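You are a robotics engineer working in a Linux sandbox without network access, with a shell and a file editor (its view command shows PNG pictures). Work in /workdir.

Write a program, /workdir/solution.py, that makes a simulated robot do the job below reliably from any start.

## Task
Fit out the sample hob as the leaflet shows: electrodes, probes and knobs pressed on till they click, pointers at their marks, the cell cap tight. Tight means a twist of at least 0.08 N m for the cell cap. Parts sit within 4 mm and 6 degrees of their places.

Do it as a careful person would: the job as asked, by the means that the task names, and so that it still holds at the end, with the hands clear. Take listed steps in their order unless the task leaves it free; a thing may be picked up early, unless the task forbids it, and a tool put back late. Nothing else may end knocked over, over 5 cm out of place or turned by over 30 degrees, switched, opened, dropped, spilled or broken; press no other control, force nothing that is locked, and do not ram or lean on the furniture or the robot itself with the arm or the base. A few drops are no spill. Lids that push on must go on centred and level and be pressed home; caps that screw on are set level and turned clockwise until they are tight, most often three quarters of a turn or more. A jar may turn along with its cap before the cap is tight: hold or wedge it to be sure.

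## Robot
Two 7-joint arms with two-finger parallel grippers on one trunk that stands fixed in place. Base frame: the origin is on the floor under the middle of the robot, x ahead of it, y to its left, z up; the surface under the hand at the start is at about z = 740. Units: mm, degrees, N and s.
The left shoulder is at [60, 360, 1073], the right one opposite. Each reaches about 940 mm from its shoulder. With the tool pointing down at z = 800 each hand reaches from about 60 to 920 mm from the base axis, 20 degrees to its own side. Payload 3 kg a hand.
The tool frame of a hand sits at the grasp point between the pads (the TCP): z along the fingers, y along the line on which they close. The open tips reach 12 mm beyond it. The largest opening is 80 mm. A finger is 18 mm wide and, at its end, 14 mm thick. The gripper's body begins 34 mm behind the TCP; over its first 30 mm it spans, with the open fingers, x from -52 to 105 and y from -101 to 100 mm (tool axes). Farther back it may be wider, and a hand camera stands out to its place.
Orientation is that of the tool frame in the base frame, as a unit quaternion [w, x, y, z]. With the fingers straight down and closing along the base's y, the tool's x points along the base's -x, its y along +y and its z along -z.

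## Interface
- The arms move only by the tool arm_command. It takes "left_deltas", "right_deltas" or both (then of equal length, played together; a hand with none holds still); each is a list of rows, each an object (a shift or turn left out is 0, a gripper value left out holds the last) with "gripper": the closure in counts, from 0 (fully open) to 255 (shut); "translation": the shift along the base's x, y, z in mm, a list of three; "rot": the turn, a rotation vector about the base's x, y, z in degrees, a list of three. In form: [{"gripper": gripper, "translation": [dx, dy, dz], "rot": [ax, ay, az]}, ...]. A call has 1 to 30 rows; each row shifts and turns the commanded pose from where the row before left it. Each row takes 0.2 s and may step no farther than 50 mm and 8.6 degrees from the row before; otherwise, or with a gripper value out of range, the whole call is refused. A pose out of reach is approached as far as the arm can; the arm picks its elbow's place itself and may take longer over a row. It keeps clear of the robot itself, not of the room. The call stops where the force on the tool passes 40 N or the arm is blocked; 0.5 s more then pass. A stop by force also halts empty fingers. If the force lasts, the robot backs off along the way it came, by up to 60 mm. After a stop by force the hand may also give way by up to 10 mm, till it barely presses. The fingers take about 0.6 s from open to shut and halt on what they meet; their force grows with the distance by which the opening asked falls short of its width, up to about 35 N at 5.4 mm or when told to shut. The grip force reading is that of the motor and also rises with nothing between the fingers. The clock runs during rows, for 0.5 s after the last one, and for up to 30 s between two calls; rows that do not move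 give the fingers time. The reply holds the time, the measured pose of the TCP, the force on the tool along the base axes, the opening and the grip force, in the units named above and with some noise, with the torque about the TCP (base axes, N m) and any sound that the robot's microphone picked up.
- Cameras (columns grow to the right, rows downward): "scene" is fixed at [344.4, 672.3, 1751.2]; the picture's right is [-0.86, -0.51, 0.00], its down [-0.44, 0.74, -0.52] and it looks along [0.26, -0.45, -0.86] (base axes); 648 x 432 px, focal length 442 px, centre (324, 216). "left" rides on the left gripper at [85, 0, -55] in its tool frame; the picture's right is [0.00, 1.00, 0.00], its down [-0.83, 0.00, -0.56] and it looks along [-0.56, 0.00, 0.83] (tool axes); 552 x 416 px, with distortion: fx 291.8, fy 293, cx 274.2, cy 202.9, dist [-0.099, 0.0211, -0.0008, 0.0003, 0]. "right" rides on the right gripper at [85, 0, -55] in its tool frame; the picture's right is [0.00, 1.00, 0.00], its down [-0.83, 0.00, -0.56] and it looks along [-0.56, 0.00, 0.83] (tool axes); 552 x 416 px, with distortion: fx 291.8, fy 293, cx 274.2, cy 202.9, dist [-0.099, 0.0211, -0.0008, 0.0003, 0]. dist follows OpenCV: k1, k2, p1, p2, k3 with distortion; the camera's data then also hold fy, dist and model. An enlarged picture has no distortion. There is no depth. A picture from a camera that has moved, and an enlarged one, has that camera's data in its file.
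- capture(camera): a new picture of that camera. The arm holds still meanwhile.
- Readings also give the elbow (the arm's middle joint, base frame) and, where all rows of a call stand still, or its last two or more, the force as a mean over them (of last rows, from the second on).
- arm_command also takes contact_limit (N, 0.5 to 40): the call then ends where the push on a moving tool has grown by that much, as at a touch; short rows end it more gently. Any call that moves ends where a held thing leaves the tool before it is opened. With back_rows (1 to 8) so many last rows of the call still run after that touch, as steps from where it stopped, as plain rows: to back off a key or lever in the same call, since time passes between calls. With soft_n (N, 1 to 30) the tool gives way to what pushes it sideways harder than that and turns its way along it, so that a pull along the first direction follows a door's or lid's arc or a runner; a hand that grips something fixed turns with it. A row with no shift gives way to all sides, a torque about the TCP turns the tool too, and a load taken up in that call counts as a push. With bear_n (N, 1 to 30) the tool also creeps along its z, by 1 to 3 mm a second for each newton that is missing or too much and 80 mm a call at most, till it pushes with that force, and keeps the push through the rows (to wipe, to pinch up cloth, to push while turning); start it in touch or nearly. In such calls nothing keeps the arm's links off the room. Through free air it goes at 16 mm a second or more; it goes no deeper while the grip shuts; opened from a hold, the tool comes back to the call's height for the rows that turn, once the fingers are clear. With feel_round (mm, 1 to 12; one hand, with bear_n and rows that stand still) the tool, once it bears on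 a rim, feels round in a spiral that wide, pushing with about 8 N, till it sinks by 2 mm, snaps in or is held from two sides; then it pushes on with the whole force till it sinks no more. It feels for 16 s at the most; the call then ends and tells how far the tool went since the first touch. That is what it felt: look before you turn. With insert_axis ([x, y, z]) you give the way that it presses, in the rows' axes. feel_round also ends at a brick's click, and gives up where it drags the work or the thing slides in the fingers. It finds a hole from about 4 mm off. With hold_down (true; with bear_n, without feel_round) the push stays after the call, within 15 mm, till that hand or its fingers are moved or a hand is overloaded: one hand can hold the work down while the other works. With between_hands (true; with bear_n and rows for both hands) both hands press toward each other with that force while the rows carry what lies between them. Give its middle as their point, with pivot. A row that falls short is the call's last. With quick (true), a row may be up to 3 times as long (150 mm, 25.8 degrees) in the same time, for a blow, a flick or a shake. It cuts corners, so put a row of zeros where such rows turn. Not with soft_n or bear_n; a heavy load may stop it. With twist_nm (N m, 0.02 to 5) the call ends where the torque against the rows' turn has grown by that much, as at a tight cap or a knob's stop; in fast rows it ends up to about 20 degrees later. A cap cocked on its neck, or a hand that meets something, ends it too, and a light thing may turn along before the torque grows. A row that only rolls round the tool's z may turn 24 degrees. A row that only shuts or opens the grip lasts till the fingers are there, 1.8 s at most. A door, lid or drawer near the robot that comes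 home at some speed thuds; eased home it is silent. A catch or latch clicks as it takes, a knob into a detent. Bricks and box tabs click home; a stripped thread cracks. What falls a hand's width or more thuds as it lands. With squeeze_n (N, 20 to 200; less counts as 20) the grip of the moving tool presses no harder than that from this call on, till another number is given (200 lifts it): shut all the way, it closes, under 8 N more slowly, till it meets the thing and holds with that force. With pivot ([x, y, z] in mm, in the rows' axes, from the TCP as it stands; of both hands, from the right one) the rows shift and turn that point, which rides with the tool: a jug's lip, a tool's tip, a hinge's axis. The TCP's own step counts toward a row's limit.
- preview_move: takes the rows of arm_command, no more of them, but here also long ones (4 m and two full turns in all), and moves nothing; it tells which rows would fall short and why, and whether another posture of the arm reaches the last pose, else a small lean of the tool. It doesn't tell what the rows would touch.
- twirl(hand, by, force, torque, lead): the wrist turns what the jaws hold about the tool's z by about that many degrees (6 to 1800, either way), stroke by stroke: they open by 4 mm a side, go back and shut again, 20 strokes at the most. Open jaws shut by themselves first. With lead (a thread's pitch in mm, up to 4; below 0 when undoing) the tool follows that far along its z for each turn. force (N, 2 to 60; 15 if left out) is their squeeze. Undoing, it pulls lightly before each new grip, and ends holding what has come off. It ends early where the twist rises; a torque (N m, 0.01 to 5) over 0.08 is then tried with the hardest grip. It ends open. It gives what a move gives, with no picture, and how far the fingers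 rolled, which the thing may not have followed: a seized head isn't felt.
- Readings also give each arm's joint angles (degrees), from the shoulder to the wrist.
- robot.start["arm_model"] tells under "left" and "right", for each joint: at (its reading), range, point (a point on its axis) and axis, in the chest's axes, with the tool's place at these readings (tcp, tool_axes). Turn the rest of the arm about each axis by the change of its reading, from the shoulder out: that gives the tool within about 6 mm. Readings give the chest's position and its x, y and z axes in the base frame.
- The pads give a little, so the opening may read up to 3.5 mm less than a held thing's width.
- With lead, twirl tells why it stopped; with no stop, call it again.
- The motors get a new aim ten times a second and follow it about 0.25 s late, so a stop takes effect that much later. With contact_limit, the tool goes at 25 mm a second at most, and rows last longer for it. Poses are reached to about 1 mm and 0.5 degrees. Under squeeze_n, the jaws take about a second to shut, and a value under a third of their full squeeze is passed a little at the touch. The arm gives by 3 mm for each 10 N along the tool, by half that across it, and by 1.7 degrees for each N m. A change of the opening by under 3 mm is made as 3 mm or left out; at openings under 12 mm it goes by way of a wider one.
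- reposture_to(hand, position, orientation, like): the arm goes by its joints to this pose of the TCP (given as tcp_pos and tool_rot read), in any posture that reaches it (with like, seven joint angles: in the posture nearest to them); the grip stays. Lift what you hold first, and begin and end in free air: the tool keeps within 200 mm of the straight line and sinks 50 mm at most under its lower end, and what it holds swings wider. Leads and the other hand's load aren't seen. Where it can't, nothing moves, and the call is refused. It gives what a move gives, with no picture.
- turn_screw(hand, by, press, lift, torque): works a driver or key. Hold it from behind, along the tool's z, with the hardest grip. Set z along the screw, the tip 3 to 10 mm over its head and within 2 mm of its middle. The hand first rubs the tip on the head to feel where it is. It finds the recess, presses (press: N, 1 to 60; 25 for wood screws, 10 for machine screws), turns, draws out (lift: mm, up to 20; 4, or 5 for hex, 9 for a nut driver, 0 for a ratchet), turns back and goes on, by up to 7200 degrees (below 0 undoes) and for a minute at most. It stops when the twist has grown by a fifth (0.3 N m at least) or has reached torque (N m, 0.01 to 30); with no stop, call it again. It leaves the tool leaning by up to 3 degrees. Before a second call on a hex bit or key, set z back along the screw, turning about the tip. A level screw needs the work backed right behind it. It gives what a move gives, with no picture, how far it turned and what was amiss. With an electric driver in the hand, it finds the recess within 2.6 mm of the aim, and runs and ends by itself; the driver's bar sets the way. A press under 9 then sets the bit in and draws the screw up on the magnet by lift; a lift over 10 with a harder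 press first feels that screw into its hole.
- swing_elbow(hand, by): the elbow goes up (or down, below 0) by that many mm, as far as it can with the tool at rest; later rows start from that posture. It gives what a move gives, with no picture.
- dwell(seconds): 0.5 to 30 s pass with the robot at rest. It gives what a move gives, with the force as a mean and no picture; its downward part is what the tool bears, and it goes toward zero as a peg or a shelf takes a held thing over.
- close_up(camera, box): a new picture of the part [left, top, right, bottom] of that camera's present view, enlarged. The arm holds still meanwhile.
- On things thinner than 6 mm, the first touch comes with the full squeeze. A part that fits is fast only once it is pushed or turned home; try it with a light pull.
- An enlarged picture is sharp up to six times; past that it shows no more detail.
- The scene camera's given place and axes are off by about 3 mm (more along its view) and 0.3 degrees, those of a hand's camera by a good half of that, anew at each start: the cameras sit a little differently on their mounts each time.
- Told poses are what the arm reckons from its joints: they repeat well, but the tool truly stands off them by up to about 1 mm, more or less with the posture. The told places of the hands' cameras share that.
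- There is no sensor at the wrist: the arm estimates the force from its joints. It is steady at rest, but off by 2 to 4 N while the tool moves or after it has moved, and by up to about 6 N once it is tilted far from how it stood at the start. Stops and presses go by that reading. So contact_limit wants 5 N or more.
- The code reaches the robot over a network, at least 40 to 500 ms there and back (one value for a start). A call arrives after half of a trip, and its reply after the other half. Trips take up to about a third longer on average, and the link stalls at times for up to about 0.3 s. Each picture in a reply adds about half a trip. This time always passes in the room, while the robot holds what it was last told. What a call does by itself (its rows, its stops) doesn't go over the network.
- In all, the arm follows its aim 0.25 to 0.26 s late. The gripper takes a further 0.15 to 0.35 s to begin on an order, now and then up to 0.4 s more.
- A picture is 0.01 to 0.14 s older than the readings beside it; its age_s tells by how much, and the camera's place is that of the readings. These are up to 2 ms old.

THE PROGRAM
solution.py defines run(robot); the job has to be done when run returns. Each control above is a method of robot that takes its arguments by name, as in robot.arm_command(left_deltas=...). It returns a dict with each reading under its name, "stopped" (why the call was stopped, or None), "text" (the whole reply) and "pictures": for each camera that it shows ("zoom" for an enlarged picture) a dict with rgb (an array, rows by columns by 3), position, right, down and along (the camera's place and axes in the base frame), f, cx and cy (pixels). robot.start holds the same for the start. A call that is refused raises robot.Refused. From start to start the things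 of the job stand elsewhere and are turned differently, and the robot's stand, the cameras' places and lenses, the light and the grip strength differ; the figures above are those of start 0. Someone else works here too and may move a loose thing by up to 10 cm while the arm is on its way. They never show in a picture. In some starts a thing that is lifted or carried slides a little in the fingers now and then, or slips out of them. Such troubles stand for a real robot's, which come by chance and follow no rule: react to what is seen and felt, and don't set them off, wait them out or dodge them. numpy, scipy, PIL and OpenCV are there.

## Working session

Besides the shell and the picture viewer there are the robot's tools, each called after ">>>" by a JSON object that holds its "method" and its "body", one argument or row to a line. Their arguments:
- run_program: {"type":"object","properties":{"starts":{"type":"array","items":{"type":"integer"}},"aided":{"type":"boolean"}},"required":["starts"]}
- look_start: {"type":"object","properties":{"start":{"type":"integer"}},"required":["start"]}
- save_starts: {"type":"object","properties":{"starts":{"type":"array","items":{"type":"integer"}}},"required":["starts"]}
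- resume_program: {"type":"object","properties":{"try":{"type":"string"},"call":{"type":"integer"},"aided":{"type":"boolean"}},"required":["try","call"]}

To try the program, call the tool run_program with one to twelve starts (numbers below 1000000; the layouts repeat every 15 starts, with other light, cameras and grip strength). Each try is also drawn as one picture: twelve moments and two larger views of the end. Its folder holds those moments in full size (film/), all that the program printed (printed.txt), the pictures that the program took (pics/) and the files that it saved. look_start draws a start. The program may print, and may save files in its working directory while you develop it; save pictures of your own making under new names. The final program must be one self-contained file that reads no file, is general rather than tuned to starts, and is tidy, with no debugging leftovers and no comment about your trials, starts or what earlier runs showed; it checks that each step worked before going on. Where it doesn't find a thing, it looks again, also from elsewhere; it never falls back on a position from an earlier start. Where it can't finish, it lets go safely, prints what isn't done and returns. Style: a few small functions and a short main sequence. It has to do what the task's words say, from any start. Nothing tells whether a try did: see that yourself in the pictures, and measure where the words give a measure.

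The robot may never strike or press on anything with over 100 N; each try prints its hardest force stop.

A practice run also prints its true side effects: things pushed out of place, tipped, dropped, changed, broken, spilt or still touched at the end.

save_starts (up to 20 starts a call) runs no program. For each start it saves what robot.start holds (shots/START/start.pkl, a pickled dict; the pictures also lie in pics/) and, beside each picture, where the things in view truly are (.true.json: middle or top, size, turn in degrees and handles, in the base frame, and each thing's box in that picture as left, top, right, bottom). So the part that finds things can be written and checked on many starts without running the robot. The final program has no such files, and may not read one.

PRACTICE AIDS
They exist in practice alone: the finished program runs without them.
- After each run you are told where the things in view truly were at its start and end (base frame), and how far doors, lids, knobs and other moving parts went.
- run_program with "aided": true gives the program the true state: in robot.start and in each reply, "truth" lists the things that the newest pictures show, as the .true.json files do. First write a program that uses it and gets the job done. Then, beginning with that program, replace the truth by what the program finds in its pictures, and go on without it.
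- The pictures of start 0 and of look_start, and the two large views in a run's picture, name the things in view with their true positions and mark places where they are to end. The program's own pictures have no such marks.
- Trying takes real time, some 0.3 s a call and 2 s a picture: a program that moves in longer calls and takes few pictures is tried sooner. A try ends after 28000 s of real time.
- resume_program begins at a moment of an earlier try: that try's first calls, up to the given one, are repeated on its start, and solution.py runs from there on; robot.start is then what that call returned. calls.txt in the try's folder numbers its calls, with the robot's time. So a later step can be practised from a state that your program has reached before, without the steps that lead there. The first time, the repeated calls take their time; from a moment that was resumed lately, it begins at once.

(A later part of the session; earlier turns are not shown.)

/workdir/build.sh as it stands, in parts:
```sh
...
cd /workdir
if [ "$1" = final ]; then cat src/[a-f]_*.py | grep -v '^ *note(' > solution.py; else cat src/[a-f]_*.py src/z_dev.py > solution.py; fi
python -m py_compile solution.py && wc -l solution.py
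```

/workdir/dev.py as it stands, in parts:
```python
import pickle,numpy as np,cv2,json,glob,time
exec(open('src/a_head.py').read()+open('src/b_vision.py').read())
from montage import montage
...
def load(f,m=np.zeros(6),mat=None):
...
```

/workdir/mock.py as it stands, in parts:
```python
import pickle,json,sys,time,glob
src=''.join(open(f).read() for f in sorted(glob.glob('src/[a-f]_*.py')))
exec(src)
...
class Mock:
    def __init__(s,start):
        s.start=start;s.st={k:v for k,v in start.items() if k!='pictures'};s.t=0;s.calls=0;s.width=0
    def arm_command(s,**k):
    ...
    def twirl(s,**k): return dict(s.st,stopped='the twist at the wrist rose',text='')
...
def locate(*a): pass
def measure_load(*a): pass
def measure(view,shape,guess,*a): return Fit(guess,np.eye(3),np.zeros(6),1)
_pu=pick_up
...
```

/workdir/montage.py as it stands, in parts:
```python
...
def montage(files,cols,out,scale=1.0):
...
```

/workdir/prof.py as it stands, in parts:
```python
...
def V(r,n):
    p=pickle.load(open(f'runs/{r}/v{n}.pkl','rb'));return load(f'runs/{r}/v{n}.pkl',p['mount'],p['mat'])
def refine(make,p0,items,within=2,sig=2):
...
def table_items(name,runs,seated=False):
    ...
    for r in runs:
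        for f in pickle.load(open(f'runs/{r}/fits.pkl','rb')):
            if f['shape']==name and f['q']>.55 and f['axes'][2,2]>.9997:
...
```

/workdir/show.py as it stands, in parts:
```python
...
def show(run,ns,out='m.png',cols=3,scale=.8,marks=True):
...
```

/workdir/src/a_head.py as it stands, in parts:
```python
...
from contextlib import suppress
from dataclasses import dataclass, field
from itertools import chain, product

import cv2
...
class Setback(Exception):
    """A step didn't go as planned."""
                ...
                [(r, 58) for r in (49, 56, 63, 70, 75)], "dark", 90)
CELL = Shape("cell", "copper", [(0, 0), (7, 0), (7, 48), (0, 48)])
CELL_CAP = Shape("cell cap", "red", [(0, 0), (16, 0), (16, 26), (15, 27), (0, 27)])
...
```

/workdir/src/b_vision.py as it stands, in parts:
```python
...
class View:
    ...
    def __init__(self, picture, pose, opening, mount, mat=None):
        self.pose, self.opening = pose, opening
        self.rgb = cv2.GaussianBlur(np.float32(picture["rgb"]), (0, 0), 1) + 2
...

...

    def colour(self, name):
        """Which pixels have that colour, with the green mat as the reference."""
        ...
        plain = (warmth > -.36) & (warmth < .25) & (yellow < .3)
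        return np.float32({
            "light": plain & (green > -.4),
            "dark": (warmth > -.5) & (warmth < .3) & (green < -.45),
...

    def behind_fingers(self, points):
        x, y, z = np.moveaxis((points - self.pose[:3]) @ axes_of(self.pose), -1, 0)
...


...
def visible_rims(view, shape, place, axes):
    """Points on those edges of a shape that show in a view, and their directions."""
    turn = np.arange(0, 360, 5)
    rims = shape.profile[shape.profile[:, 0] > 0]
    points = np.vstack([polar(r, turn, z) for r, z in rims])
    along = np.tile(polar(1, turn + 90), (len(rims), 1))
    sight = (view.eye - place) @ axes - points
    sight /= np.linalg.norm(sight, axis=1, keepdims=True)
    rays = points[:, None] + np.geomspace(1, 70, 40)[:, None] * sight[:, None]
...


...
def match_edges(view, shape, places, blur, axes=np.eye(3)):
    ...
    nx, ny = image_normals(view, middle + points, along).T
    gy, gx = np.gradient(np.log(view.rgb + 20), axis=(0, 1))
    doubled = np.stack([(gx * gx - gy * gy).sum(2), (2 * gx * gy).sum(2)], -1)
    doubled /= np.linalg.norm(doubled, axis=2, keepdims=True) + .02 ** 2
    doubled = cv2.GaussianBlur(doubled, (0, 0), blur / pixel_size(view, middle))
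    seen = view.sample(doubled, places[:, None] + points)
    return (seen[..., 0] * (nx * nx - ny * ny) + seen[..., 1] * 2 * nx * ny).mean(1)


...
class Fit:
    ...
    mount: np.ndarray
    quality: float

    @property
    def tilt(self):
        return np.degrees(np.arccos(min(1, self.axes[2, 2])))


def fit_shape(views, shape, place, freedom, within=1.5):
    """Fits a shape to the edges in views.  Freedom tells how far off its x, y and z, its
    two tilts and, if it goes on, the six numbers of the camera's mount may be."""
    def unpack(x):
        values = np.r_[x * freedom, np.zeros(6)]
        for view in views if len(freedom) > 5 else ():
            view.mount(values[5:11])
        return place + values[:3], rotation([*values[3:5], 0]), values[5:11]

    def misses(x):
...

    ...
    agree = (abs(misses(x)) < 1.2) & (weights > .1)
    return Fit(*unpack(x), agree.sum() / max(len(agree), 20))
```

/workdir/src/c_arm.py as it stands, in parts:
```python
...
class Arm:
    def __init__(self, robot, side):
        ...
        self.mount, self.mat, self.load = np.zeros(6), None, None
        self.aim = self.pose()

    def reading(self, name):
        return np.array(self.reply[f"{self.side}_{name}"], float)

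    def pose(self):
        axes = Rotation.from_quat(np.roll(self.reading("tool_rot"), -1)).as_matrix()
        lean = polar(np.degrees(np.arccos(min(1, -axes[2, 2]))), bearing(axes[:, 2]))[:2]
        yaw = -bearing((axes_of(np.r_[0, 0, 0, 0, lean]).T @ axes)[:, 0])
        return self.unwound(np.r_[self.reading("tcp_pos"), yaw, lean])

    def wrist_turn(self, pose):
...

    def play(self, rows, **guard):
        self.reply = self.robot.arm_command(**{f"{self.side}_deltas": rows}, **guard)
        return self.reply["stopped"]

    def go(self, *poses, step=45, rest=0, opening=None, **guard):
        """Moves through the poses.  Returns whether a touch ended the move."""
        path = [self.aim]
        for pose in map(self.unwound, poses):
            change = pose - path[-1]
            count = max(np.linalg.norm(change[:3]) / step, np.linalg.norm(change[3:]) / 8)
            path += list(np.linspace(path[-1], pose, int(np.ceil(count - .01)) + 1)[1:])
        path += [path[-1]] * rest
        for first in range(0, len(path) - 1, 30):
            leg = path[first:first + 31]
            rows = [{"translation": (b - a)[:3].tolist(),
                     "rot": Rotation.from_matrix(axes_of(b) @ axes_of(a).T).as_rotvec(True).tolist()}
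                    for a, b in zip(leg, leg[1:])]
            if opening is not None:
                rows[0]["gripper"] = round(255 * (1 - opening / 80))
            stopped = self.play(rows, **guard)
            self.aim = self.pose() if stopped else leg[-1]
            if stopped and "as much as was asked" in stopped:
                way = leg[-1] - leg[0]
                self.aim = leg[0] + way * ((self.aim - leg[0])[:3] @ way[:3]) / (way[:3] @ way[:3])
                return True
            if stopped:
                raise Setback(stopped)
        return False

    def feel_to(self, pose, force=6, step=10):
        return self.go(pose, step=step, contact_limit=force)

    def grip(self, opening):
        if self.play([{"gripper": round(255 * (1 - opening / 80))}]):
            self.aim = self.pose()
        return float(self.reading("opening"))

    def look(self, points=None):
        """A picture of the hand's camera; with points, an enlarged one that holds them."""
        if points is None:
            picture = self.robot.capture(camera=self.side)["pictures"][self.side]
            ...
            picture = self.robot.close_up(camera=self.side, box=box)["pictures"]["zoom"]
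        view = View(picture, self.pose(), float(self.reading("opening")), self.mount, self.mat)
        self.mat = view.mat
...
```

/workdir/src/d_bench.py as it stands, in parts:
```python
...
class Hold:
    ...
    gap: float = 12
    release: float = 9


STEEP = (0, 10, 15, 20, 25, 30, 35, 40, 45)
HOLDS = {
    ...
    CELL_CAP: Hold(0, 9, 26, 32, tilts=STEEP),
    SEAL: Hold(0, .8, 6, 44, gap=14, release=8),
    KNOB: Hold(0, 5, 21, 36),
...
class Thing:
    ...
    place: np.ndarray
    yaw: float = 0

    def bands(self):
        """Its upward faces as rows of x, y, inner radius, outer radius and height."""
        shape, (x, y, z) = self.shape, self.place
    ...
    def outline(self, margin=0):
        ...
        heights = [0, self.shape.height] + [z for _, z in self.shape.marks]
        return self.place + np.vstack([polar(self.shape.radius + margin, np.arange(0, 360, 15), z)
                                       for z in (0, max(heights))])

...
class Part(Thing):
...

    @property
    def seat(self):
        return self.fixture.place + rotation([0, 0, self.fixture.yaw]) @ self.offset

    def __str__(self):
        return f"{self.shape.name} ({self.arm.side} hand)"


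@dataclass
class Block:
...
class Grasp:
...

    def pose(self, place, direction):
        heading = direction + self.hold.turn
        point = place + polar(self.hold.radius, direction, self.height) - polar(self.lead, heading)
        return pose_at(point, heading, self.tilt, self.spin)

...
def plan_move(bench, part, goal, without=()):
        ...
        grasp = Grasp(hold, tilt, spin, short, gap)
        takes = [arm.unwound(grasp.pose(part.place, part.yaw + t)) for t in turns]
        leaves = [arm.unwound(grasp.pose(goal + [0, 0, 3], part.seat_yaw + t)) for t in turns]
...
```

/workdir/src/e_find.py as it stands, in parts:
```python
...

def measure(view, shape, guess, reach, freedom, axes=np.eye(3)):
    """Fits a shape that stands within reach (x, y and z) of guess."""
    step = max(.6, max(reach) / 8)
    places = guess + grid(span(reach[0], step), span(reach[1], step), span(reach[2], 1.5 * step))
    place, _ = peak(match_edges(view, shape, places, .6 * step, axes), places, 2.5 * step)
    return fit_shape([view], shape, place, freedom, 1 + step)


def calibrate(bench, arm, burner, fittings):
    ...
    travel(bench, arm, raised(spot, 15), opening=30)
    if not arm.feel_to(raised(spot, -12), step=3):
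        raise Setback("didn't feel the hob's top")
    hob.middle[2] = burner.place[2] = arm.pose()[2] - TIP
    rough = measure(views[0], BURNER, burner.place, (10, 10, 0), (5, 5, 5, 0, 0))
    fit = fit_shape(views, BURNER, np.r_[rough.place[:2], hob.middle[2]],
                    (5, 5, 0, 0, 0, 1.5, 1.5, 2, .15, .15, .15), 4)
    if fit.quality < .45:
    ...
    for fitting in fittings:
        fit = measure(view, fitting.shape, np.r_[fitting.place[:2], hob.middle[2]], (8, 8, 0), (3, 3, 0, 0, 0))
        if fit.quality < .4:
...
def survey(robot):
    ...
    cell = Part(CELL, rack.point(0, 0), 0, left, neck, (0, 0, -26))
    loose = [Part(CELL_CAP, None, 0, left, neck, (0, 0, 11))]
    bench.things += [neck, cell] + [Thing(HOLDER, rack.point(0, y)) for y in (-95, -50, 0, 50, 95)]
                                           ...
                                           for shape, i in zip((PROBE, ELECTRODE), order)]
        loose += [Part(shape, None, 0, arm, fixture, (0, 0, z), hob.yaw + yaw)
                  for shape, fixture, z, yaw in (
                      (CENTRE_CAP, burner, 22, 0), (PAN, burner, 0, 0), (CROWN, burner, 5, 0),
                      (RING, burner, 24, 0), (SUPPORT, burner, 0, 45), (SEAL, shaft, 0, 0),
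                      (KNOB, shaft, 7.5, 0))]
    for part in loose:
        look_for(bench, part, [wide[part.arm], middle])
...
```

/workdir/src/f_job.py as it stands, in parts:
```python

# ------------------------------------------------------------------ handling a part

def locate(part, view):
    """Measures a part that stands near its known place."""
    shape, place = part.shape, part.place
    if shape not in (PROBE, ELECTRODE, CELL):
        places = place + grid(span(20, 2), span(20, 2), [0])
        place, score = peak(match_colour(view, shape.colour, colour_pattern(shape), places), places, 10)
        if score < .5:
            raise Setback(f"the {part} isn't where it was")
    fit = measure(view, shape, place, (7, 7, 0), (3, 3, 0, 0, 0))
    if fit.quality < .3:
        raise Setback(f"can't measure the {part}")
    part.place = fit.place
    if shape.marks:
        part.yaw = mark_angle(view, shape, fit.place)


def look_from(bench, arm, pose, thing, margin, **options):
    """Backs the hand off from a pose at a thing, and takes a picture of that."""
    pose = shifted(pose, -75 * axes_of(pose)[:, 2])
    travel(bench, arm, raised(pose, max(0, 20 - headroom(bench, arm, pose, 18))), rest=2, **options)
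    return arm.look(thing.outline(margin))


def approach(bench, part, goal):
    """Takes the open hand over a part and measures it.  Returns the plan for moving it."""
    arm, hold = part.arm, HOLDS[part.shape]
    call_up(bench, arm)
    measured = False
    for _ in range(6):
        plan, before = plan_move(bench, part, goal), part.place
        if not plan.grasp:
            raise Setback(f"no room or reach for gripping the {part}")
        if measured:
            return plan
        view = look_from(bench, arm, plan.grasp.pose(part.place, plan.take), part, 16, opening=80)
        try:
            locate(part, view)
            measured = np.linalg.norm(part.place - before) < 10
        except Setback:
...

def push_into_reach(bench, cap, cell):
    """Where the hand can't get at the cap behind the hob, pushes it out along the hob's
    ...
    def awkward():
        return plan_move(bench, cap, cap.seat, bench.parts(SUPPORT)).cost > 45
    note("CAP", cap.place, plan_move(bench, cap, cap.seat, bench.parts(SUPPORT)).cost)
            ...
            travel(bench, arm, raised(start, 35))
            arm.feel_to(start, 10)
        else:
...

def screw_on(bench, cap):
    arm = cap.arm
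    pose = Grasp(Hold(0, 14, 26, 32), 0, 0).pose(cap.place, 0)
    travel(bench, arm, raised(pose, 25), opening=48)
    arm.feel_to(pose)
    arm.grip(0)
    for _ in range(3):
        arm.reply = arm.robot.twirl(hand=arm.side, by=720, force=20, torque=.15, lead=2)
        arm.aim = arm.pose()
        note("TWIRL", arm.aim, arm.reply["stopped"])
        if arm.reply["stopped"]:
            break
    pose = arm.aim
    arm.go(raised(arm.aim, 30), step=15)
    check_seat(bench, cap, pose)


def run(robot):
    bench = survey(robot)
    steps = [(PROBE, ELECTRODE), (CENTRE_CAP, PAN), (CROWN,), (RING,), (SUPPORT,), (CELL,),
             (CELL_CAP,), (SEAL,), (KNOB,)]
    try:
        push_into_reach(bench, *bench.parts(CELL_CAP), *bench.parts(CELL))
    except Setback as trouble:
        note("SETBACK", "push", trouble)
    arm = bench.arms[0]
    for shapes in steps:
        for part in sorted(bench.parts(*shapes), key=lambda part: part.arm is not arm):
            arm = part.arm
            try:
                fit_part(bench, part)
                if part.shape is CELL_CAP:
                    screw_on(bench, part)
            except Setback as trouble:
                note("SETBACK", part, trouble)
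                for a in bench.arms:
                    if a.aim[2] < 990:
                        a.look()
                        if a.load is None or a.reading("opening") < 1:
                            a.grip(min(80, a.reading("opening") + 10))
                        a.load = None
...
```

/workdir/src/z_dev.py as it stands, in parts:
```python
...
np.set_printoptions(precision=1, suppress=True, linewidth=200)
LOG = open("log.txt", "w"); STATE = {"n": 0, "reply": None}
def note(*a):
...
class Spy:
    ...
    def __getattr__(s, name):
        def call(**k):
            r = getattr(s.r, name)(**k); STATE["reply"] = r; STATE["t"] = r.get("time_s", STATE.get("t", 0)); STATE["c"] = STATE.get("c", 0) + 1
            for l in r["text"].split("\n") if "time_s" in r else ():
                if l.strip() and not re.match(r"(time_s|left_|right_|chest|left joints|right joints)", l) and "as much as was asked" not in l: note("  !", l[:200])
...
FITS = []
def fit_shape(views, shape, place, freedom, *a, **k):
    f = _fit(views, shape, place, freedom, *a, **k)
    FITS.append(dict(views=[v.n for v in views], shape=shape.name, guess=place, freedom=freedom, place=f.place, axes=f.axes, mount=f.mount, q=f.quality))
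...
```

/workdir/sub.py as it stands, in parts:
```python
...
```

```bash
cd /workdir && python - <<'EOF'
from sub import sub
sub('src/a_head.py','[(0, 0), (7, 0), (7, 48), (0, 48)]','[(0, 0), (7, 0), (7, 33.3), (7, 47.4), (2.6, 47.4), (2.6, 50), (0, 50)]',
'from dataclasses import dataclass, field\n','from dataclasses import dataclass, field\nfrom functools import cached_property\n')
sub('src/b_vision.py',
'''    def behind_fingers(self, points):''','''    @cached_property
    def edges(self):
        """For each pixel that lies on an edge, the unit vector at twice that edge's angle."""
        gy, gx = np.gradient(np.log(self.rgb + 20), axis=(0, 1))
        doubled = np.stack([(gx * gx - gy * gy).sum(2), (2 * gx * gy).sum(2)], -1)
        return doubled / (np.linalg.norm(doubled, axis=2, keepdims=True) + .02 ** 2)

    def behind_fingers(self, points):''',
'''    turn = np.arange(0, 360, 5)
    rims = shape.profile[shape.profile[:, 0] > 0]
    points = np.vstack([polar(r, turn, z) for r, z in rims])
    along = np.tile(polar(1, turn + 90), (len(rims), 1))
    sight = (view.eye - place) @ axes - points
''','''    eye, points, along = (view.eye - place) @ axes, [], []
    for (radius, z), (next_radius, next_z) in zip(shape.profile, np.roll(shape.profile, -1, 0)):
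        turn = np.linspace(0, 360, int(min(6 * radius, 84)), endpoint=False)
        points.append(polar(radius, turn, z))
        along.append(polar(1, turn + 90))
        if 0 < radius == next_radius < np.hypot(*eye[:2]):
            sides = bearing(eye) + np.array([-1, 1]) * np.degrees(np.arccos(radius / np.hypot(*eye[:2])))
            points.append(polar(radius, *grid(sides, np.arange(z + 1, next_z, 1.5)).T))
            along.append(np.tile([0, 0, 1], (len(points[-1]), 1)))
    points, along = np.vstack(points), np.vstack(along)
    sight = eye - points
''',
'''    gy, gx = np.gradient(np.log(view.rgb + 20), axis=(0, 1))
    doubled = np.stack([(gx * gx - gy * gy).sum(2), (2 * gx * gy).sum(2)], -1)
    doubled /= np.linalg.norm(doubled, axis=2, keepdims=True) + .02 ** 2
    doubled = cv2.GaussianBlur(doubled, (0, 0), blur / pixel_size(view, middle))
    seen = view.sample(doubled, places[:, None] + points)
''','''    edges = cv2.GaussianBlur(view.edges, (0, 0), blur / pixel_size(view, middle))
    seen = view.sample(edges, places[:, None] + points)
''',
'''    quality: float

    @property
    def tilt(self):
        return np.degrees(np.arccos(min(1, self.axes[2, 2])))
''','''    quality: float
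''',
'''def fit_shape(views, shape, place, freedom, within=1.5):
    """Fits a shape to the edges in views.  Freedom tells how far off its x, y and z, its
    two tilts and, if it goes on, the six numbers of the camera's mount may be."""
    def unpack(x):
        values = np.r_[x * freedom, np.zeros(6)]
        for view in views if len(freedom) > 5 else ():
            view.mount(values[5:11])
        return place + values[:3], rotation([*values[3:5], 0]), values[5:11]
''','''def fit_shape(views, shape, place, axes, freedom, within=1.5):
    """Fits a shape to the edges in views.  Freedom tells how far off its x, y and z, its
    tilt, its scale and, if it goes on, the six numbers of the camera's mount may be."""
    freedom, level = np.insert(freedom, 3, freedom[3]), axes

    def unpack(x, scaled=True):
        values = np.r_[x * freedom, np.zeros(6)]
        for view in views if len(freedom) > 6 else ():
            view.mount(values[6:12])
        turned = level @ rotation([*values[3:5], 0]) * (1 + values[5] * scaled)
        return place + values[:3], turned, values[6:12]
''',
'return Fit(*unpack(x), agree','return Fit(*unpack(x, False), agree')
sub('src/c_arm.py',
'''        self.aim = self.pose()

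    def reading''','''
    def reading''',
'''    def pose(self):
        axes = Rotation.from_quat(np.roll(self.reading("tool_rot"), -1)).as_matrix()
        lean = polar(np.degrees(np.arccos(min(1, -axes[2, 2]))), bearing(axes[:, 2]))[:2]
        yaw = -bearing((axes_of(np.r_[0, 0, 0, 0, lean]).T @ axes)[:, 0])
        return self.unwound(np.r_[self.reading("tcp_pos"), yaw, lean])
''','''    @property
    def pose(self):
        axes = Rotation.from_quat(np.roll(self.reading("tool_rot"), -1)).as_matrix()
        return self.unwound(pose_from(self.reading("tcp_pos"), axes))

    @property
    def opening(self):
        return float(self.reading("opening"))
''')
s=open('src/c_arm.py').read()
a=s.index('    def play(');b=s.index('    def look(')
s=s[:a]+'''    def play(self, rows, **guard):
        """Plays rows.  Returns whether a touch ended them."""
        self.reply = self.robot.arm_command(**{f"{self.side}_deltas": rows}, **guard)
        stopped = self.reply["stopped"]
        if stopped and "as much as was asked" not in stopped:
            raise Setback(stopped)
        return bool(stopped)

    def go(self, *poses, step=45, rest=0, opening=None, **guard):
        """Moves from the measured pose through the poses.  Returns whether a touch ended that."""
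        path = [self.pose]
        for pose, stride in zip(map(self.unwound, poses), np.broadcast_to(step, len(poses))):
            change = pose - path[-1]
            count = max(np.linalg.norm(change[:3]) / stride, np.linalg.norm(change[3:]) / 8)
            path += list(np.linspace(path[-1], pose, int(np.ceil(count - .01)) + 1)[1:])
        path += [path[-1]] * rest
        for first in range(0, len(path) - 1, 30):
            leg = path[first:first + 31]
            rows = [{"translation": (b - a)[:3].tolist(),
                     "rot": Rotation.from_matrix(axes_of(b) @ axes_of(a).T).as_rotvec(True).tolist()}
                    for a, b in zip(leg, leg[1:])]
            if opening is not None:
                rows[0]["gripper"] = round(255 * (1 - opening / 80))
            if self.play(rows, **guard):
                return True
        if "out of reach" in self.reply["text"] and np.linalg.norm(self.pose - path[-1]) > 5:
            raise Setback("a pose was out of reach")
        return False

    def rise(self, by, step=15):
        self.go(raised(self.pose, by), step=step)

    def grip(self, opening):
        self.play([{"gripper": round(255 * (1 - opening / 80))}])

    def untwist(self):
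        """Brings the elbow back over the arm where the shoulder has wound up."""
        joints = self.reading("joint angles")
        if max(abs(joints[0]) - 30, abs(joints[2])) > 65:
            note("UNTWIST", joints)
            self.go(np.r_[self.pose[:2], 1020, self.pose[3:]])
            with suppress(self.robot.Refused):
                self.reply = self.robot.reposture_to(
                    hand=self.side, position=self.reading("tcp_pos").tolist(),
                    orientation=self.reading("tool_rot").tolist(),
                    like=[0, abs(joints[1]), 0, joints[3], 0, *joints[5:]])

'''+s[b:]
s=s.replace('self.pose(), float(self.reading("opening"))','self.pose, self.opening').replace('self.pose()','self.pose')
open('src/c_arm.py','w').write(s)
for f in ('d_bench','e_find','f_job'):
    s=open(f'src/{f}.py').read()
    s=s.replace('.aim','.pose').replace('.pose()','.pose')
    open(f'src/{f}.py','w').write(s)
sub('src/d_bench.py',
'''    yaw: float = 0

    def bands''','''    yaw: float = 0
    axes: np.ndarray = field(default_factory=lambda: np.eye(3), kw_only=True)

    def bands''',
'''        return self.place + np.vstack([polar(self.shape.radius + margin, np.arange(0, 360, 15), z)
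                                       for z in (0, max(heights))])''','''        rings = [polar(self.shape.radius + margin, np.arange(0, 360, 15), z) for z in (0, max(heights))]
        return self.place + np.vstack(rings) @ self.axes.T''',
'''    def pose(self, place, direction):
        heading = direction + self.hold.turn
        point = place + polar(self.hold.radius, direction, self.height) - polar(self.lead, heading)
        return pose_at(point, heading, self.tilt, self.spin)''','''    def pose(self, place, direction, axes=np.eye(3)):
        heading = direction + self.hold.turn
        point = place + polar(self.hold.radius, direction, self.height) - polar(self.lead, heading)
        return tipped(pose_at(point, heading, self.tilt, self.spin), axes, place)''',
'grasp.pose(part.place, part.yaw + t))','grasp.pose(part.place, part.yaw + t, part.axes))',
'''    release: float = 9

''','''    release: float = 9
    squeeze: float = 0

''',
'gap=14, release=8),','gap=14, release=8, squeeze=41),',
'''home = np.r_[480, 450 * arm.sign, 1000, arm.pose[3:]]
    if np.linalg.norm(home - arm.pose) > 10:
        home[3] += np.clip(arm.wrist_turn(home), -120, 120) - arm.wrist_turn(home)
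        travel(bench, arm, home) if bench.hob else arm.go(home)
''','''home = np.r_[620, 100 + 460 * arm.sign, 980, arm.pose[3], 0, 0]
    home[3] += np.clip(arm.wrist_turn(home), -120, 120) - arm.wrist_turn(home)
    travel(bench, arm, home) if bench.hob else arm.go(home)
''',
'''        if other is not arm and other.pose[2] < 990 or other is not arm and abs(other.pose[1]) < 440:
            park(bench, other)
''','''        if other is not arm and (other.pose[2] < 970 or abs(other.pose[1] - 100) < 380):
            park(bench, other)
    arm.untwist()
''')
sub('src/e_find.py',
'''def measure(view, shape, guess, reach, freedom, axes=np.eye(3)):
    """Fits a shape that stands within reach (x, y and z) of guess."""
    step = max(.6, max(reach) / 8)
    places = guess + grid(span(reach[0], step), span(reach[1], step), span(reach[2], 1.5 * step))
    place, _ = peak(match_edges(view, shape, places, .6 * step, axes), places, 2.5 * step)
    return fit_shape([view], shape, place, freedom, 1 + step)
''','''def measure(view, shape, guess, reach):
    """Fits a shape that stands upright at the height of guess and within reach of it."""
    step = max(.6, reach / 8)
    places = guess + grid(span(reach, step), span(reach, step), [0])
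    place, _ = peak(match_edges(view, shape, places, .6 * step), places, 2.5 * step)
    return fit_shape([view], shape, place, np.eye(3), (3, 3, 0, 0, .01), 1 + step)
''',
'''    if not arm.feel_to(raised(spot, -12), step=3):''','''    if not arm.go(raised(spot, -12), step=3, contact_limit=6):''',
'measure(views[0], BURNER, burner.place, (10, 10, 0), (5, 5, 5, 0, 0))','measure(views[0], BURNER, burner.place, 10)',
'np.r_[rough.place[:2], hob.middle[2]],\n','rough.place, np.eye(3),\n',
', (8, 8, 0), (3, 3, 0, 0, 0))',', 8)',
'''        loose += [Part(shape, None, 0, arm, fixture, (0, 0, z), hob.yaw + yaw)
                  for shape, fixture, z, yaw in (
                      (CENTRE_CAP, burner, 22, 0), (PAN, burner, 0, 0), (CROWN, burner, 5, 0),
                      (RING, burner, 24, 0), (SUPPORT, burner, 0, 45), (SEAL, shaft, 0, 0),
                      (KNOB, shaft, 7.5, 0))]
''','''        pan, crown = (Part(shape, None, 0, arm, burner, (0, 0, z)) for shape, z in ((PAN, 0), (CROWN, 5)))
        loose += [pan, crown] + [
            Part(shape, None, 0, arm, fixture, (0, 0, z), hob.yaw + yaw) for shape, fixture, z, yaw in (
                (CENTRE_CAP, burner, 22, 0), (RING, crown, 19, 0), (SUPPORT, pan, 0, 45),
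                (SEAL, shaft, 0, 0), (KNOB, shaft, 7, 0))]
''','neck, (0, 0, 11))]','neck, (0, 0, 7))]')
EOF
python - <<'EOF'
import os;os.chdir('/workdir')
exec(open('dev.py').read())
exec(open('src/c_arm.py').read()+open('src/d_bench.py').read()+open('src/e_find.py').read())
v=load('runs/014_start12/v3.pkl')
turn = np.arange(0, 360, 20)
places = grid(np.arange(500, 1000, 4), np.arange(-350, 550, 4), [TABLE + HOB_HEIGHT + 4])
for pattern in ((polar(29, turn), np.vstack([polar(48, turn), polar(60, turn)])),):
    s=match_colour(v,'dark',pattern,places);i=np.argsort(-s)[:60:6];print(np.c_[places[i],s[i]])
EOF
```

```text
[[500.   286.   802.     0.91]
 [500.   -94.   802.     0.86]
 [508.   282.   802.     0.82]
 [812.   -26.   802.     0.79]
 [808.   -26.   802.     0.76]
 [508.   -94.   802.     0.72]
 [500.   -82.   802.     0.68]
 [500.   298.   802.     0.66]
 [516.   282.   802.     0.64]
 [508.   298.   802.     0.62]]
```

```bash
cd /workdir && python - <<'EOF'
from sub import sub
sub('src/b_vision.py',
'''        return np.float32({
            "light"''','''        return self.clear * ({
            "light"''',
'''    def colour(self, name):''','''    @cached_property
    def clear(self):
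        """1 in the picture, but 0 where the fingers show."""
        mask = np.ones(self.rgb.shape[:2], np.float32)
        for side in (1, -1):
            finger = (FINGER + [0, self.opening / 2, 0]) * [1, side, 1]
            corners = np.int32(self.project(self.pose[:3] + finger @ axes_of(self.pose).T))
            cv2.fillConvexPoly(mask, cv2.convexHull(corners), 0)
        return mask

    def colour(self, name):''')
s=open('src/f_job.py').read()
a=s.index('def push_into_reach');b=s.index('def screw_on')
push=s[a:b]
new='''

# ------------------------------------------------------------------ handling a part

CLICKING = (PROBE, ELECTRODE, KNOB)


def locate(part, view):
    """Measures a part that stands near its known place."""
    shape, place = part.shape, part.place
    if shape not in (PROBE, ELECTRODE, CELL):
        places = place + grid(span(20, 2), span(20, 2), [0])
        place, score = peak(match_colour(view, shape.colour, colour_pattern(shape), places), places, 10)
        if score < .5:
            raise Setback(f"the {part} isn't where it was")
    fit = measure(view, shape, place, 7)
    note("LOC", part, fit.place - part.place, fit.quality)
    if fit.quality < .3:
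        raise Setback(f"can't measure the {part}")
    part.place = fit.place
    if shape.marks:
        part.yaw = mark_angle(view, shape, fit.place)


def look_from(bench, arm, pose, thing, margin):
    """Backs the open hand off from a pose at a thing, and takes a picture of that."""
    pose = shifted(pose, -75 * axes_of(pose)[:, 2])
    travel(bench, arm, raised(pose, max(0, 20 - headroom(bench, arm, pose, 18))), rest=2, opening=80)
    return arm.look(thing.outline(margin))


def approach(bench, part, goal):
    """Takes the open hand over a part and measures it.  Returns the plan for moving it."""
    arm, hold = part.arm, HOLDS[part.shape]
    call_up(bench, arm)
    measured = False
    for _ in range(6):
        plan, before = plan_move(bench, part, goal), part.place
        if not plan.grasp:
            raise Setback(f"no room or reach for gripping the {part}")
        if measured:
            return plan
        view = look_from(bench, arm, plan.grasp.pose(part.place, plan.take), part, 16)
        try:
            locate(part, view)
            measured = np.linalg.norm(part.place - before) < 10
        except Setback as trouble:
            note("LOST", part, trouble)
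            look_for(bench, part)
    raise Setback(f"can't pin down the {part}")


def pick_up(bench, part, plan):
    arm, hold = part.arm, plan.grasp.hold
    note("PLAN", part, part.place, part.yaw, plan.cost, plan.grasp.tilt, plan.grasp.spin, plan.grasp.short, plan.take, plan.leave)
    pose = plan.grasp.pose(part.place, plan.take, part.axes)
    over = raised(pose, part.outline()[:, 2].max() - part.place[2] - hold.low + 8)
    high = raised(over, max(0, 15 - headroom(bench, arm, over, 10), arm.pose[2] - over[2] - 30))
    arm.go(high, over, opening=hold.width + plan.grasp.gap)
    arm.go(pose, step=10, contact_limit=6 if arm.stretch(pose) < 705 else 14)
    if arm.pose[2] > pose[2] + 2.5:
        raise Setback(f"the fingers met something above the {part}")
    arm.grip(hold.squeeze)
    if not max(1, hold.width - 7) < arm.opening < hold.width + 3:
        raise Setback(f"the grip on the {part} is {arm.opening:.0f} mm wide")
    tool = axes_of(arm.pose)
    place = (part.place - arm.pose[:3]) @ tool
    arm.load = Load(part, place * [1, hold.turn == 90, 1], tool.T @ part.axes)
    arm.rise(20, 10)


def measure_load(arm):
    """Measures how the part has slid and swung between the pads."""
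    load, pose = arm.load, arm.pose
    shape, tool = load.part.shape, axes_of(pose)
    place, axes = load.at(pose)
    view = arm.look(Thing(shape, place, axes=axes).outline(12))
    pads, slides = pose[:3] + 8 * tool[:, 2], grid(span(8, 1), [0], span(8, 1))
    guesses = []
    for swing in span(24, 2 if shape.radius > 40 else 4):
        turn = rotation(swing * tool[:, 1])
        places = pads + turn @ (place - pads) + slides @ tool.T
        scores = match_edges(view, shape, places, .7, turn @ axes)
        scores *= 1 - np.hypot(np.linalg.norm(slides, axis=1) / 50, swing / 150)
        guesses.append((scores.max(), places[scores.argmax()], turn @ axes))
    _, near, turned = max(guesses, key=lambda guess: guess[0])
    fit = fit_shape([view], shape, near, turned, (1.5, 1.5, 1.5, 2, .04 if shape is SEAL else .01), 2)
    note("HELD", load.part, (fit.place - place) @ tool, Rotation.from_matrix(fit.axes @ axes.T).as_rotvec(True) @ tool, fit.quality, "guess", (near - place) @ tool, _, "open", arm.opening, arm.reading("gripper_force"))
    if fit.quality > .45:
        load.place, load.axes = (fit.place - pose[:3]) @ tool, tool.T @ fit.axes
    return fit


def pose_for(load, plan, goal):
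    """The pose in which the part in the hand stands upright at goal."""
    pose = plan.grasp.pose(goal, plan.leave)
    axes = load.at(pose)[1]
    pose = tipped(pose, leaning(-tilt_of(axes), bearing(axes[:, 2])), goal)
    return shifted(pose, goal - load.at(pose)[0])


def set_down(bench, part, plan, goal):
    """Lowers the part in the hand onto goal, trying around it where it doesn't go in."""
    arm = part.arm
    for offset in [np.zeros(3)] * 2 + list(polar(1.3, np.array([0, 180, 90, 270]) + plan.leave)):
        pose = pose_for(arm.load, plan, goal)
        entry = max(0, -headroom(bench, arm, pose, 1))
        travel(bench, arm, raised(pose, entry + 9), rest=2)
        measure_load(arm)
        pose = pose_for(arm.load, plan, goal + offset)
        arm.go(raised(pose, entry + 4), step=10)
        arm.go(raised(pose, entry + 2), raised(pose, max(-2, entry - 6)), raised(pose, -2),
               step=(2, 1.5, 4), contact_limit=6)
        above = arm.pose[2] - pose[2]
        note("DOWN", part, above, "entry", entry, arm.pose - arm.unwound(pose), arm.reading("wrist_force"))
        if above < (6 if part.shape in CLICKING else 4):
            measure_load(arm)
            place, axes = arm.load.at(arm.pose)
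            note("THERE", part, place - goal, tilt_of(axes))
            return
    raise Setback(f"the {part} doesn't go in")


def press_home(arm):
    arm.go(raised(arm.pose, -18), step=1, contact_limit=27)
    note("PRESS", arm.pose, arm.reading("wrist_force"), "snap" in arm.reply["text"])


def let_go(part, place):
    arm, hold = part.arm, HOLDS[part.shape]
    arm.grip(hold.width + hold.release)
    arm.load, part.place = None, place
    arm.rise(30)


def check_seat(bench, part, pose):
    view = look_from(bench, part.arm, pose, part, 10)
    level = measure(view, part.shape, part.seat, 3)
    fit = fit_shape([view], part.shape, level.place, np.eye(3), (2, 2, 2, 2, .01))
    note("SEAT", part, level.place - part.seat, level.quality, fit.place - part.seat, tilt_of(fit.axes), fit.quality)
    if level.quality > .5:
        part.place = level.place


def fit_part(bench, part):
    arm = part.arm
    plan = approach(bench, part, part.seat)
    pick_up(bench, part, plan)
    set_down(bench, part, plan, part.seat)
    if part.shape in CLICKING:
        press_home(arm)
    pose = arm.pose
    let_go(part, part.seat)
    part.yaw = part.seat_yaw
    check_seat(bench, part, pose)
    part.seated = True


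'''+push.replace('arm.feel_to(start, 10)','arm.go(start, step=10, contact_limit=10)').replace('''    arm.go(raised(arm.pose, 60), step=20)
    above = set_down(bench, cell, plan, home)
    note("DOWN", cell, above)
''','''    arm.rise(60)
    set_down(bench, cell, plan, home)
''').replace('.cost > 45','.cost > 28')+'''def screw_on(bench, cap):
    arm = cap.arm
    pose = Grasp(Hold(0, 14, 26, 32), 0, 0).pose(cap.place, 0)
    travel(bench, arm, raised(pose, 25), opening=48)
    arm.go(pose, step=10, contact_limit=6)
    arm.grip(0)
    for _ in range(3):
        arm.reply = arm.robot.twirl(hand=arm.side, by=1080, force=20, torque=.15, lead=2)
        note("TWIRL", arm.pose, arm.reply["stopped"])
        if arm.reply["stopped"]:
            break
    pose = arm.pose
    arm.rise(30)
    check_seat(bench, cap, pose)


def run(robot):
    bench = survey(robot)
    steps = [(PROBE, ELECTRODE), (CENTRE_CAP, PAN), (CROWN,), (RING,), (SUPPORT,), (CELL,),
             (CELL_CAP,), (SEAL,), (KNOB,)]
    try:
        push_into_reach(bench, *bench.parts(CELL_CAP), *bench.parts(CELL))
    except Setback as trouble:
        note("SETBACK", "push", trouble)
        drop_all(bench, bench.arms[0])
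    arm = bench.arms[0]
    for shapes in steps:
        for part in sorted(bench.parts(*shapes), key=lambda part: part.arm is not arm):
            arm = part.arm
            for attempt in range(2):
                try:
                    fit_part(bench, part)
                    if part.shape is CELL_CAP:
                        screw_on(bench, part)
                    break
                except Setback as trouble:
                    note("SETBACK", part, trouble)
                    if drop_all(bench, arm):
                        break
    for arm in bench.arms:
        park(bench, arm)


def drop_all(bench, arm):
    had = arm.load
    spot = arm.pose
    arm.look()
    arm.load = None
    arm.grip(min(80, arm.opening + 12))
    arm.rise(80)
    if had:
        overview(bench, arm, np.clip(spot[0], 620, 780), spot[1])
        arm.robot.capture(camera="scene")
    return had
'''
open('src/f_job.py','w').write(new)
sub('src/z_dev.py',
'''            for l in r["text"]''','''            side = k.get("hand") or ("left" if "left_deltas" in k else "right")
            if "time_s" in r and name not in ("capture", "close_up"): print(STATE["c"], round(r["time_s"]), name[:7], side, len(k.get(side + "_deltas", [])), k.get("contact_limit", ""), *[np.array(r[f"{side}_{x}"]) for x in ("tcp_pos", "wrist_force", "opening", "gripper_force")], np.round(r[side + "_joint angles"]).astype(int), "STOP" if r["stopped"] else "", file=CALLS, flush=True)
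            for l in r["text"]''',
'STATE = {','CALLS = open("moves.txt", "w"); STATE = {',
'''def fit_shape(views, shape, place, freedom, *a, **k):
    f = _fit(views, shape, place, freedom, *a, **k)''','''def fit_shape(views, shape, place, axes, freedom, *a, **k):
    f = _fit(views, shape, place, axes, freedom, *a, **k)''')
sub('mock.py','def measure_load(*a): pass','def measure_load(*a): pass\ndef fit_shape(v,s,p,a,*x): return Fit(p,a,np.zeros(6),1)','s.start=start;','s.Refused=KeyError;s.start=start;')
EOF
./build.sh && timeout 550 python mock.py 3 && python - <<'EOF'
from prof import *
exec(open('src/c_arm.py').read()+open('src/d_bench.py').read()+open('src/e_find.py').read())
EOF
```

```text
1171 solution.py
3 robot 505s calls 261 cpu 22s CAP [939. 315. 740.] inf | celll c0 t0f -180>-180 | CAP [939. 315. 740.] inf | PUSH 7 [917. 287. 797. 180.  28.   0.] | CAP [939. 347. 740.] inf | PUSH 3 [917. 319. 794. 180.  28.   0.] | CAP [938. 379. 740.] 29 | PUSH 0 [917. 347. 794. 190.  28.   5.] | CAP [938. 411. 740.] 30 | probel c3 t0f -180>-180 | electrodel c3 t0f -180>-180 | prober c6 t10f 0>0 | electroder c10 t20f 0>0 | capr c14 t25f 33>30 | panr c3 t0f -100>-105 | capl c26 t20n -40>-30 | panl c3 t0n -130>-135 | crownl c24 t45f 15>15 | crownr c5 t15f -18>-15 | ringr c21 t0n -19>-120 | ringl c11 t0n 113>90 | supportl c0 t0f -134>-135 | supportr c0 t0n -136>-135 | celll c0 t0f 45>45 | capl c29 t40f 15>15 | seall c0 t0f -168>-150 | sealr c0 t0n 51>45 | knobr c0 t0f -140>-150 | knobl c0 t0f -180>-180
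```

```bash
cd /workdir && cat > off.py <<'EOF'
import pickle,numpy as np,cv2,json,glob,time,sys
exec(''.join(open(f).read() for f in sorted(glob.glob('src/[a-f]_*.py'))))
from montage import montage
np.set_printoptions(precision=1,suppress=True,linewidth=200)
SH={s.name:s for s in globals().values() if isinstance(s,Shape)} if 0 else {s.name:s for s in list(globals().values()) if isinstance(s,Shape)}
def note(*a): print(*[round(float(x),2) if isinstance(x,(float,np.floating)) else x for x in a])
def P(r,n): return pickle.load(open(f'runs/{r}/v{n}.pkl','rb'))
def V(r,n):
    p=P(r,n);return View(p,p['pose'],float(p['opening']),p['mount'],p['mat'])
def FITS(r): return pickle.load(open(f'runs/{r}/fits.pkl','rb'))
def draw(v,items,scale=1.5,label=''):
    im=cv2.resize((255*(np.clip(v.rgb[...,::-1],0,255)/255)**.85).astype(np.uint8),None,fx=scale,fy=scale,interpolation=cv2.INTER_CUBIC if scale>=1 else cv2.INTER_AREA)
    for it in items:
        shape,place=it[:2];ax=it[2] if len(it)>2 else np.eye(3)
        pts,_=visible_rims(v,shape,place,ax)
        for u in (v.project(place+pts@ax.T)+.5)*scale-.5: cv2.circle(im,(int(round(u[0])),int(round(u[1]))),1 if scale>.75 else 0,(255,0,255),-1)
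    cv2.putText(im,str(label),(4,16),0,.5,(0,255,255),2)
    return im
class FakeArm:
    side='x'
    def __init__(s,v): s.v=v;s.pose=v.pose;s.opening=v.opening
    def look(s,*a): return s.v
    def reading(s,n): return 0
EOF
cat > show.py <<'EOF'
from off import *
a=sys.argv[1:];o=dict(x.split('=') for x in a if '=' in x);ims=[]
for x in a:
    if '=' in x: continue
    if '_' in x: run=x;F=FITS(run) if glob.glob(f'runs/{run}/fits.pkl') else [];continue
    n=int(x);its=[(SH[f['shape']],f['place'],f['axes']) for f in F if n in f['views']] if int(o.get('m',1)) else []
    ims.append(draw(V(run,n),its[-1:],float(o.get('s',.8)),run.split('start')[1]+':'+x))
montage(ims,int(o.get('c',3)),'m.png')
EOF
python - <<'EOF'
from off import *
ims=[]
for r,n in [('014_start3',n) for n in (23,26,29,56,68,71,62,41)]+[('014_start13',n) for n in (25,28,43,58)]:
    f=[f for f in FITS(r) if n in f['views']][0];v=V(r,n);a=FakeArm(v);T=axes_of(v.pose)
    a.load=Load(Part(SH[f['shape']],None,arm=a),(f['guess']-v.pose[:3])@T,T.T)
    t=time.time();fit=measure_load(a);ims.append(draw(v,[(SH[f['shape']],fit.place,fit.axes)],.8,n))
print(time.time()-t)
montage(ims,4,'m.png')
EOF
```

```text
HELD electrode (x hand) [ 0.6 -0.2 -0.2] [ 1.2  0.1 -0. ] 0.58 guess [0. 0. 0.] 0.2 open 9.9 0
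HELD flame probe (x hand) [ 1.5  0.8 -0.1] [-1.4 -4.7 -0.3] 0.42 guess [ 1.2 -0.   0.4] 0.16 open 9.9 0
HELD electrode (x hand) [ 0.6  0.2 -0.2] [-0.2 -0.4 -0.1] 0.65 guess [0. 0. 0.] 0.32 open 9.9 0
HELD pan support (x hand) [-5.   0.4  4.1] [-0.1 -9.7 -0. ] 0.96 guess [-6.6  0.   3.8] 0.64 open 5.4 0
HELD knob seal (x hand) [-2.5  0.4  0.8] [-3.8 -3.3 -0. ] 0.53 guess [-2.5 -0.   0.9] 0.21 open 38.8 0
HELD knob seal (x hand) [-2.9 -0.2  0.7] [ 2.2 -5.5  0.1] 0.55 guess [-2.5  0.   0.9] 0.22 open 38.4 0
HELD cell (x hand) [ 0.5 -0.3 -0.7] [ 1.6 -0.1  0. ] 0.84 guess [0. 0. 0.] 0.4 open 12.9 0
HELD drip pan (x hand) [ 0.3 -0.5 -0.7] [1.  0.2 0. ] 0.7 guess [0. 0. 0.] 0.55 open 4.1 0
HELD electrode (x hand) [ 2.8 -0.3 -2. ] [ 1.4 -0.3 -0. ] 0.58 guess [ 3. -0. -2.] 0.17 open 9.8 0
HELD flame probe (x hand) [1.3 0.  2.7] [0.1 0.2 0. ] 0.5 guess [0. 0. 3.] 0.28 open 9.8 0
HELD drip pan (x hand) [-1.   0.   4.1] [ 1.3  0.8 -0. ] 0.58 guess [-0.6 -0.   3. ] 0.53 open 1.8 0
HELD pan support (x hand) [ 0.  -0.2 -1.9] [-0.3  0.4  0. ] 0.96 guess [ 1. -0. -2.] 0.66 open 5.6 0
0.2347245216369629
```

View /workdir/m.png

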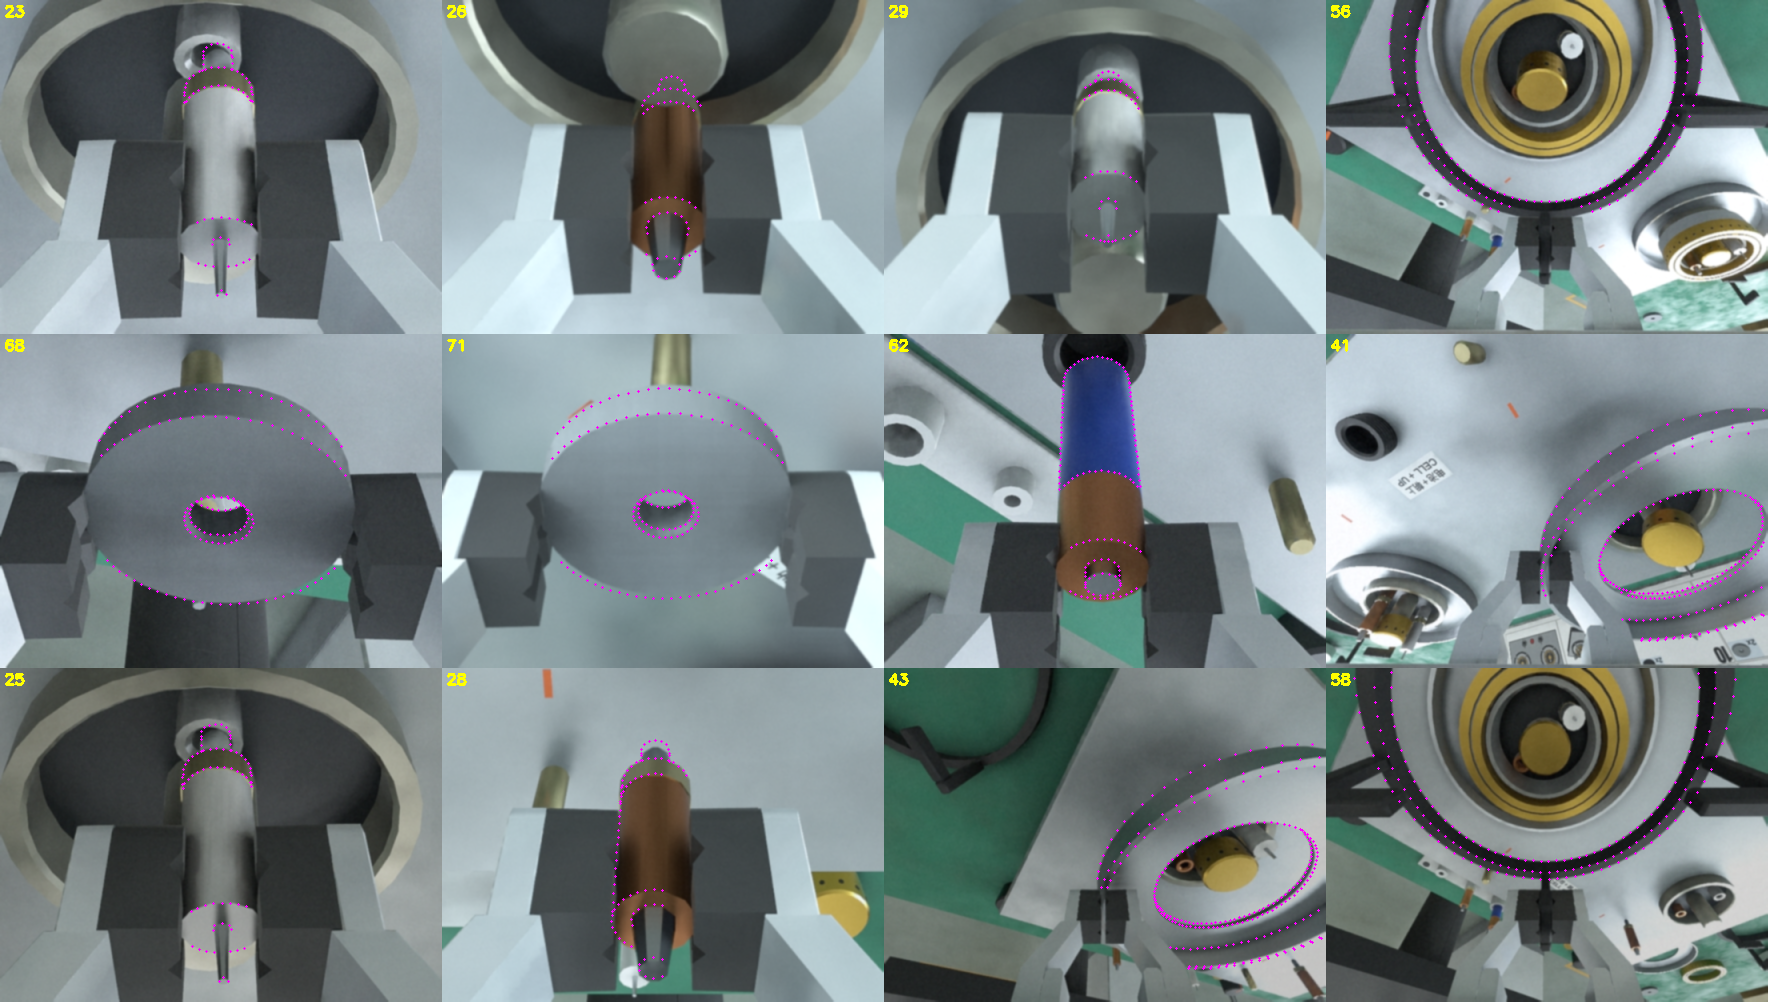

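```bash
cd /workdir && cat > prof.py <<'EOF'
from off import *
np.set_printoptions(precision=2)
def refine(make,p0,items,within=2,sig=2,pos=1):
    """items: (view,place[,axes]); make(p)->profile"""
    p=np.array(p0,float);xy=np.zeros((len(items),3));items=[(it[0],it[1],it[2] if len(it)>2 else np.eye(3)) for it in items]
    for reach in within*np.array([1,.8,.6,.4,.3,.3,.3]):
        sh=Shape('x','dark',make(p));pairs=[]
        for (v,pl,A),d in zip(items,xy):
            pts,uv,nr,w=nearest_edges(v,sh,pl+d,A,reach)[:4]
            r=np.hypot(pts[:,0],pts[:,1]);idx=np.linalg.norm(np.c_[r,pts[:,2]][:,None]-sh.profile,axis=2).argmin(1)
            ok=np.linalg.norm(np.c_[r,pts[:,2]]-sh.profile[idx],axis=1)<1e-6
            pairs.append((pts[ok,:2]/r[ok,None],idx[ok],uv[ok],nr[ok],w[ok]))
        def res(x):
            pr=np.array(make(x[:len(p)]),float);out=[(x[:len(p)]-p0)/sig]
            for (v,pl,A),d,(u,idx,uv,nr,w) in zip(items,x[len(p):].reshape(-1,3),pairs):
                Q=np.c_[u*pr[idx,:1],pr[idx,1]]@A.T+pl+d
                e=((v.project(Q)-uv)*nr).sum(1)*w
                out+=[e/np.sqrt(1+abs(e)/.8)*.4,d/pos]
            return np.concatenate(out)
        x=least_squares(res,np.r_[p,xy.ravel()]).x;p=x[:len(p)];xy=x[len(p):].reshape(-1,3)
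    return p,xy
EOF
python - <<'EOF'
from prof import *
def G(r,n): return V(r,n),[f for f in FITS(r) if n in f['views']][0]['guess']
a,b='014_start3','014_start13'
ims=[]
for it,p0 in (([G(a,26),G(b,28),(V(a,25),np.array([588.4,50.8,746])),(V(a,17),np.array([588,150.3,746])),(V(b,27),np.array([587.4,48.7,746])),(V(b,12),np.array([588,150,746]))],[0,9,13,35.5,5.45,2.9,1.8,43.5]),
   ([G(a,23),G(a,29),G(b,25),(V(a,22),np.array([588.6,195.9,746])),(V(a,28),np.array([589,5.5,746])),(V(b,24),np.array([588.2,195.4,746]))],[0,9,13,35.5,5.45,1.2,.6,43.5])):
    mk=lambda p:[(0,p[0]),(2.5,p[0]),(2.5,p[1]),(p[4],p[1]),(p[4],p[2]),(p[4],p[3]),(p[5],p[3]),(p[6],p[7]),(0,p[7])]
    p,d=refine(mk,p0,it,1.3);print(p,d.ravel());sh=Shape('','',mk(p))
    ims+=[draw(v,[(sh,pl+x)],.8) for (v,pl),x in zip(it[:4],d)]
montage(ims,4,'m.png')
EOF
```

```text
[ 0.9   8.3  12.32 36.06  5.43  2.86  1.78 43.06] [ 0.43  0.29 -0.33  0.27 -0.17 -0.32  0.11  0.13 -0.06  0.67  0.05  0.32 -0.24 -0.05  0.16  0.05  0.24  0.14]
[ 0.79  8.5  12.73 36.08  5.5   1.04  0.62 43.16] [-0.07 -0.2   0.01  0.31 -0.18  0.32  0.63  0.05  0.14 -0.23  0.05 -0.06 -0.2   0.01 -0.15 -0.32  0.01 -0.19]
```

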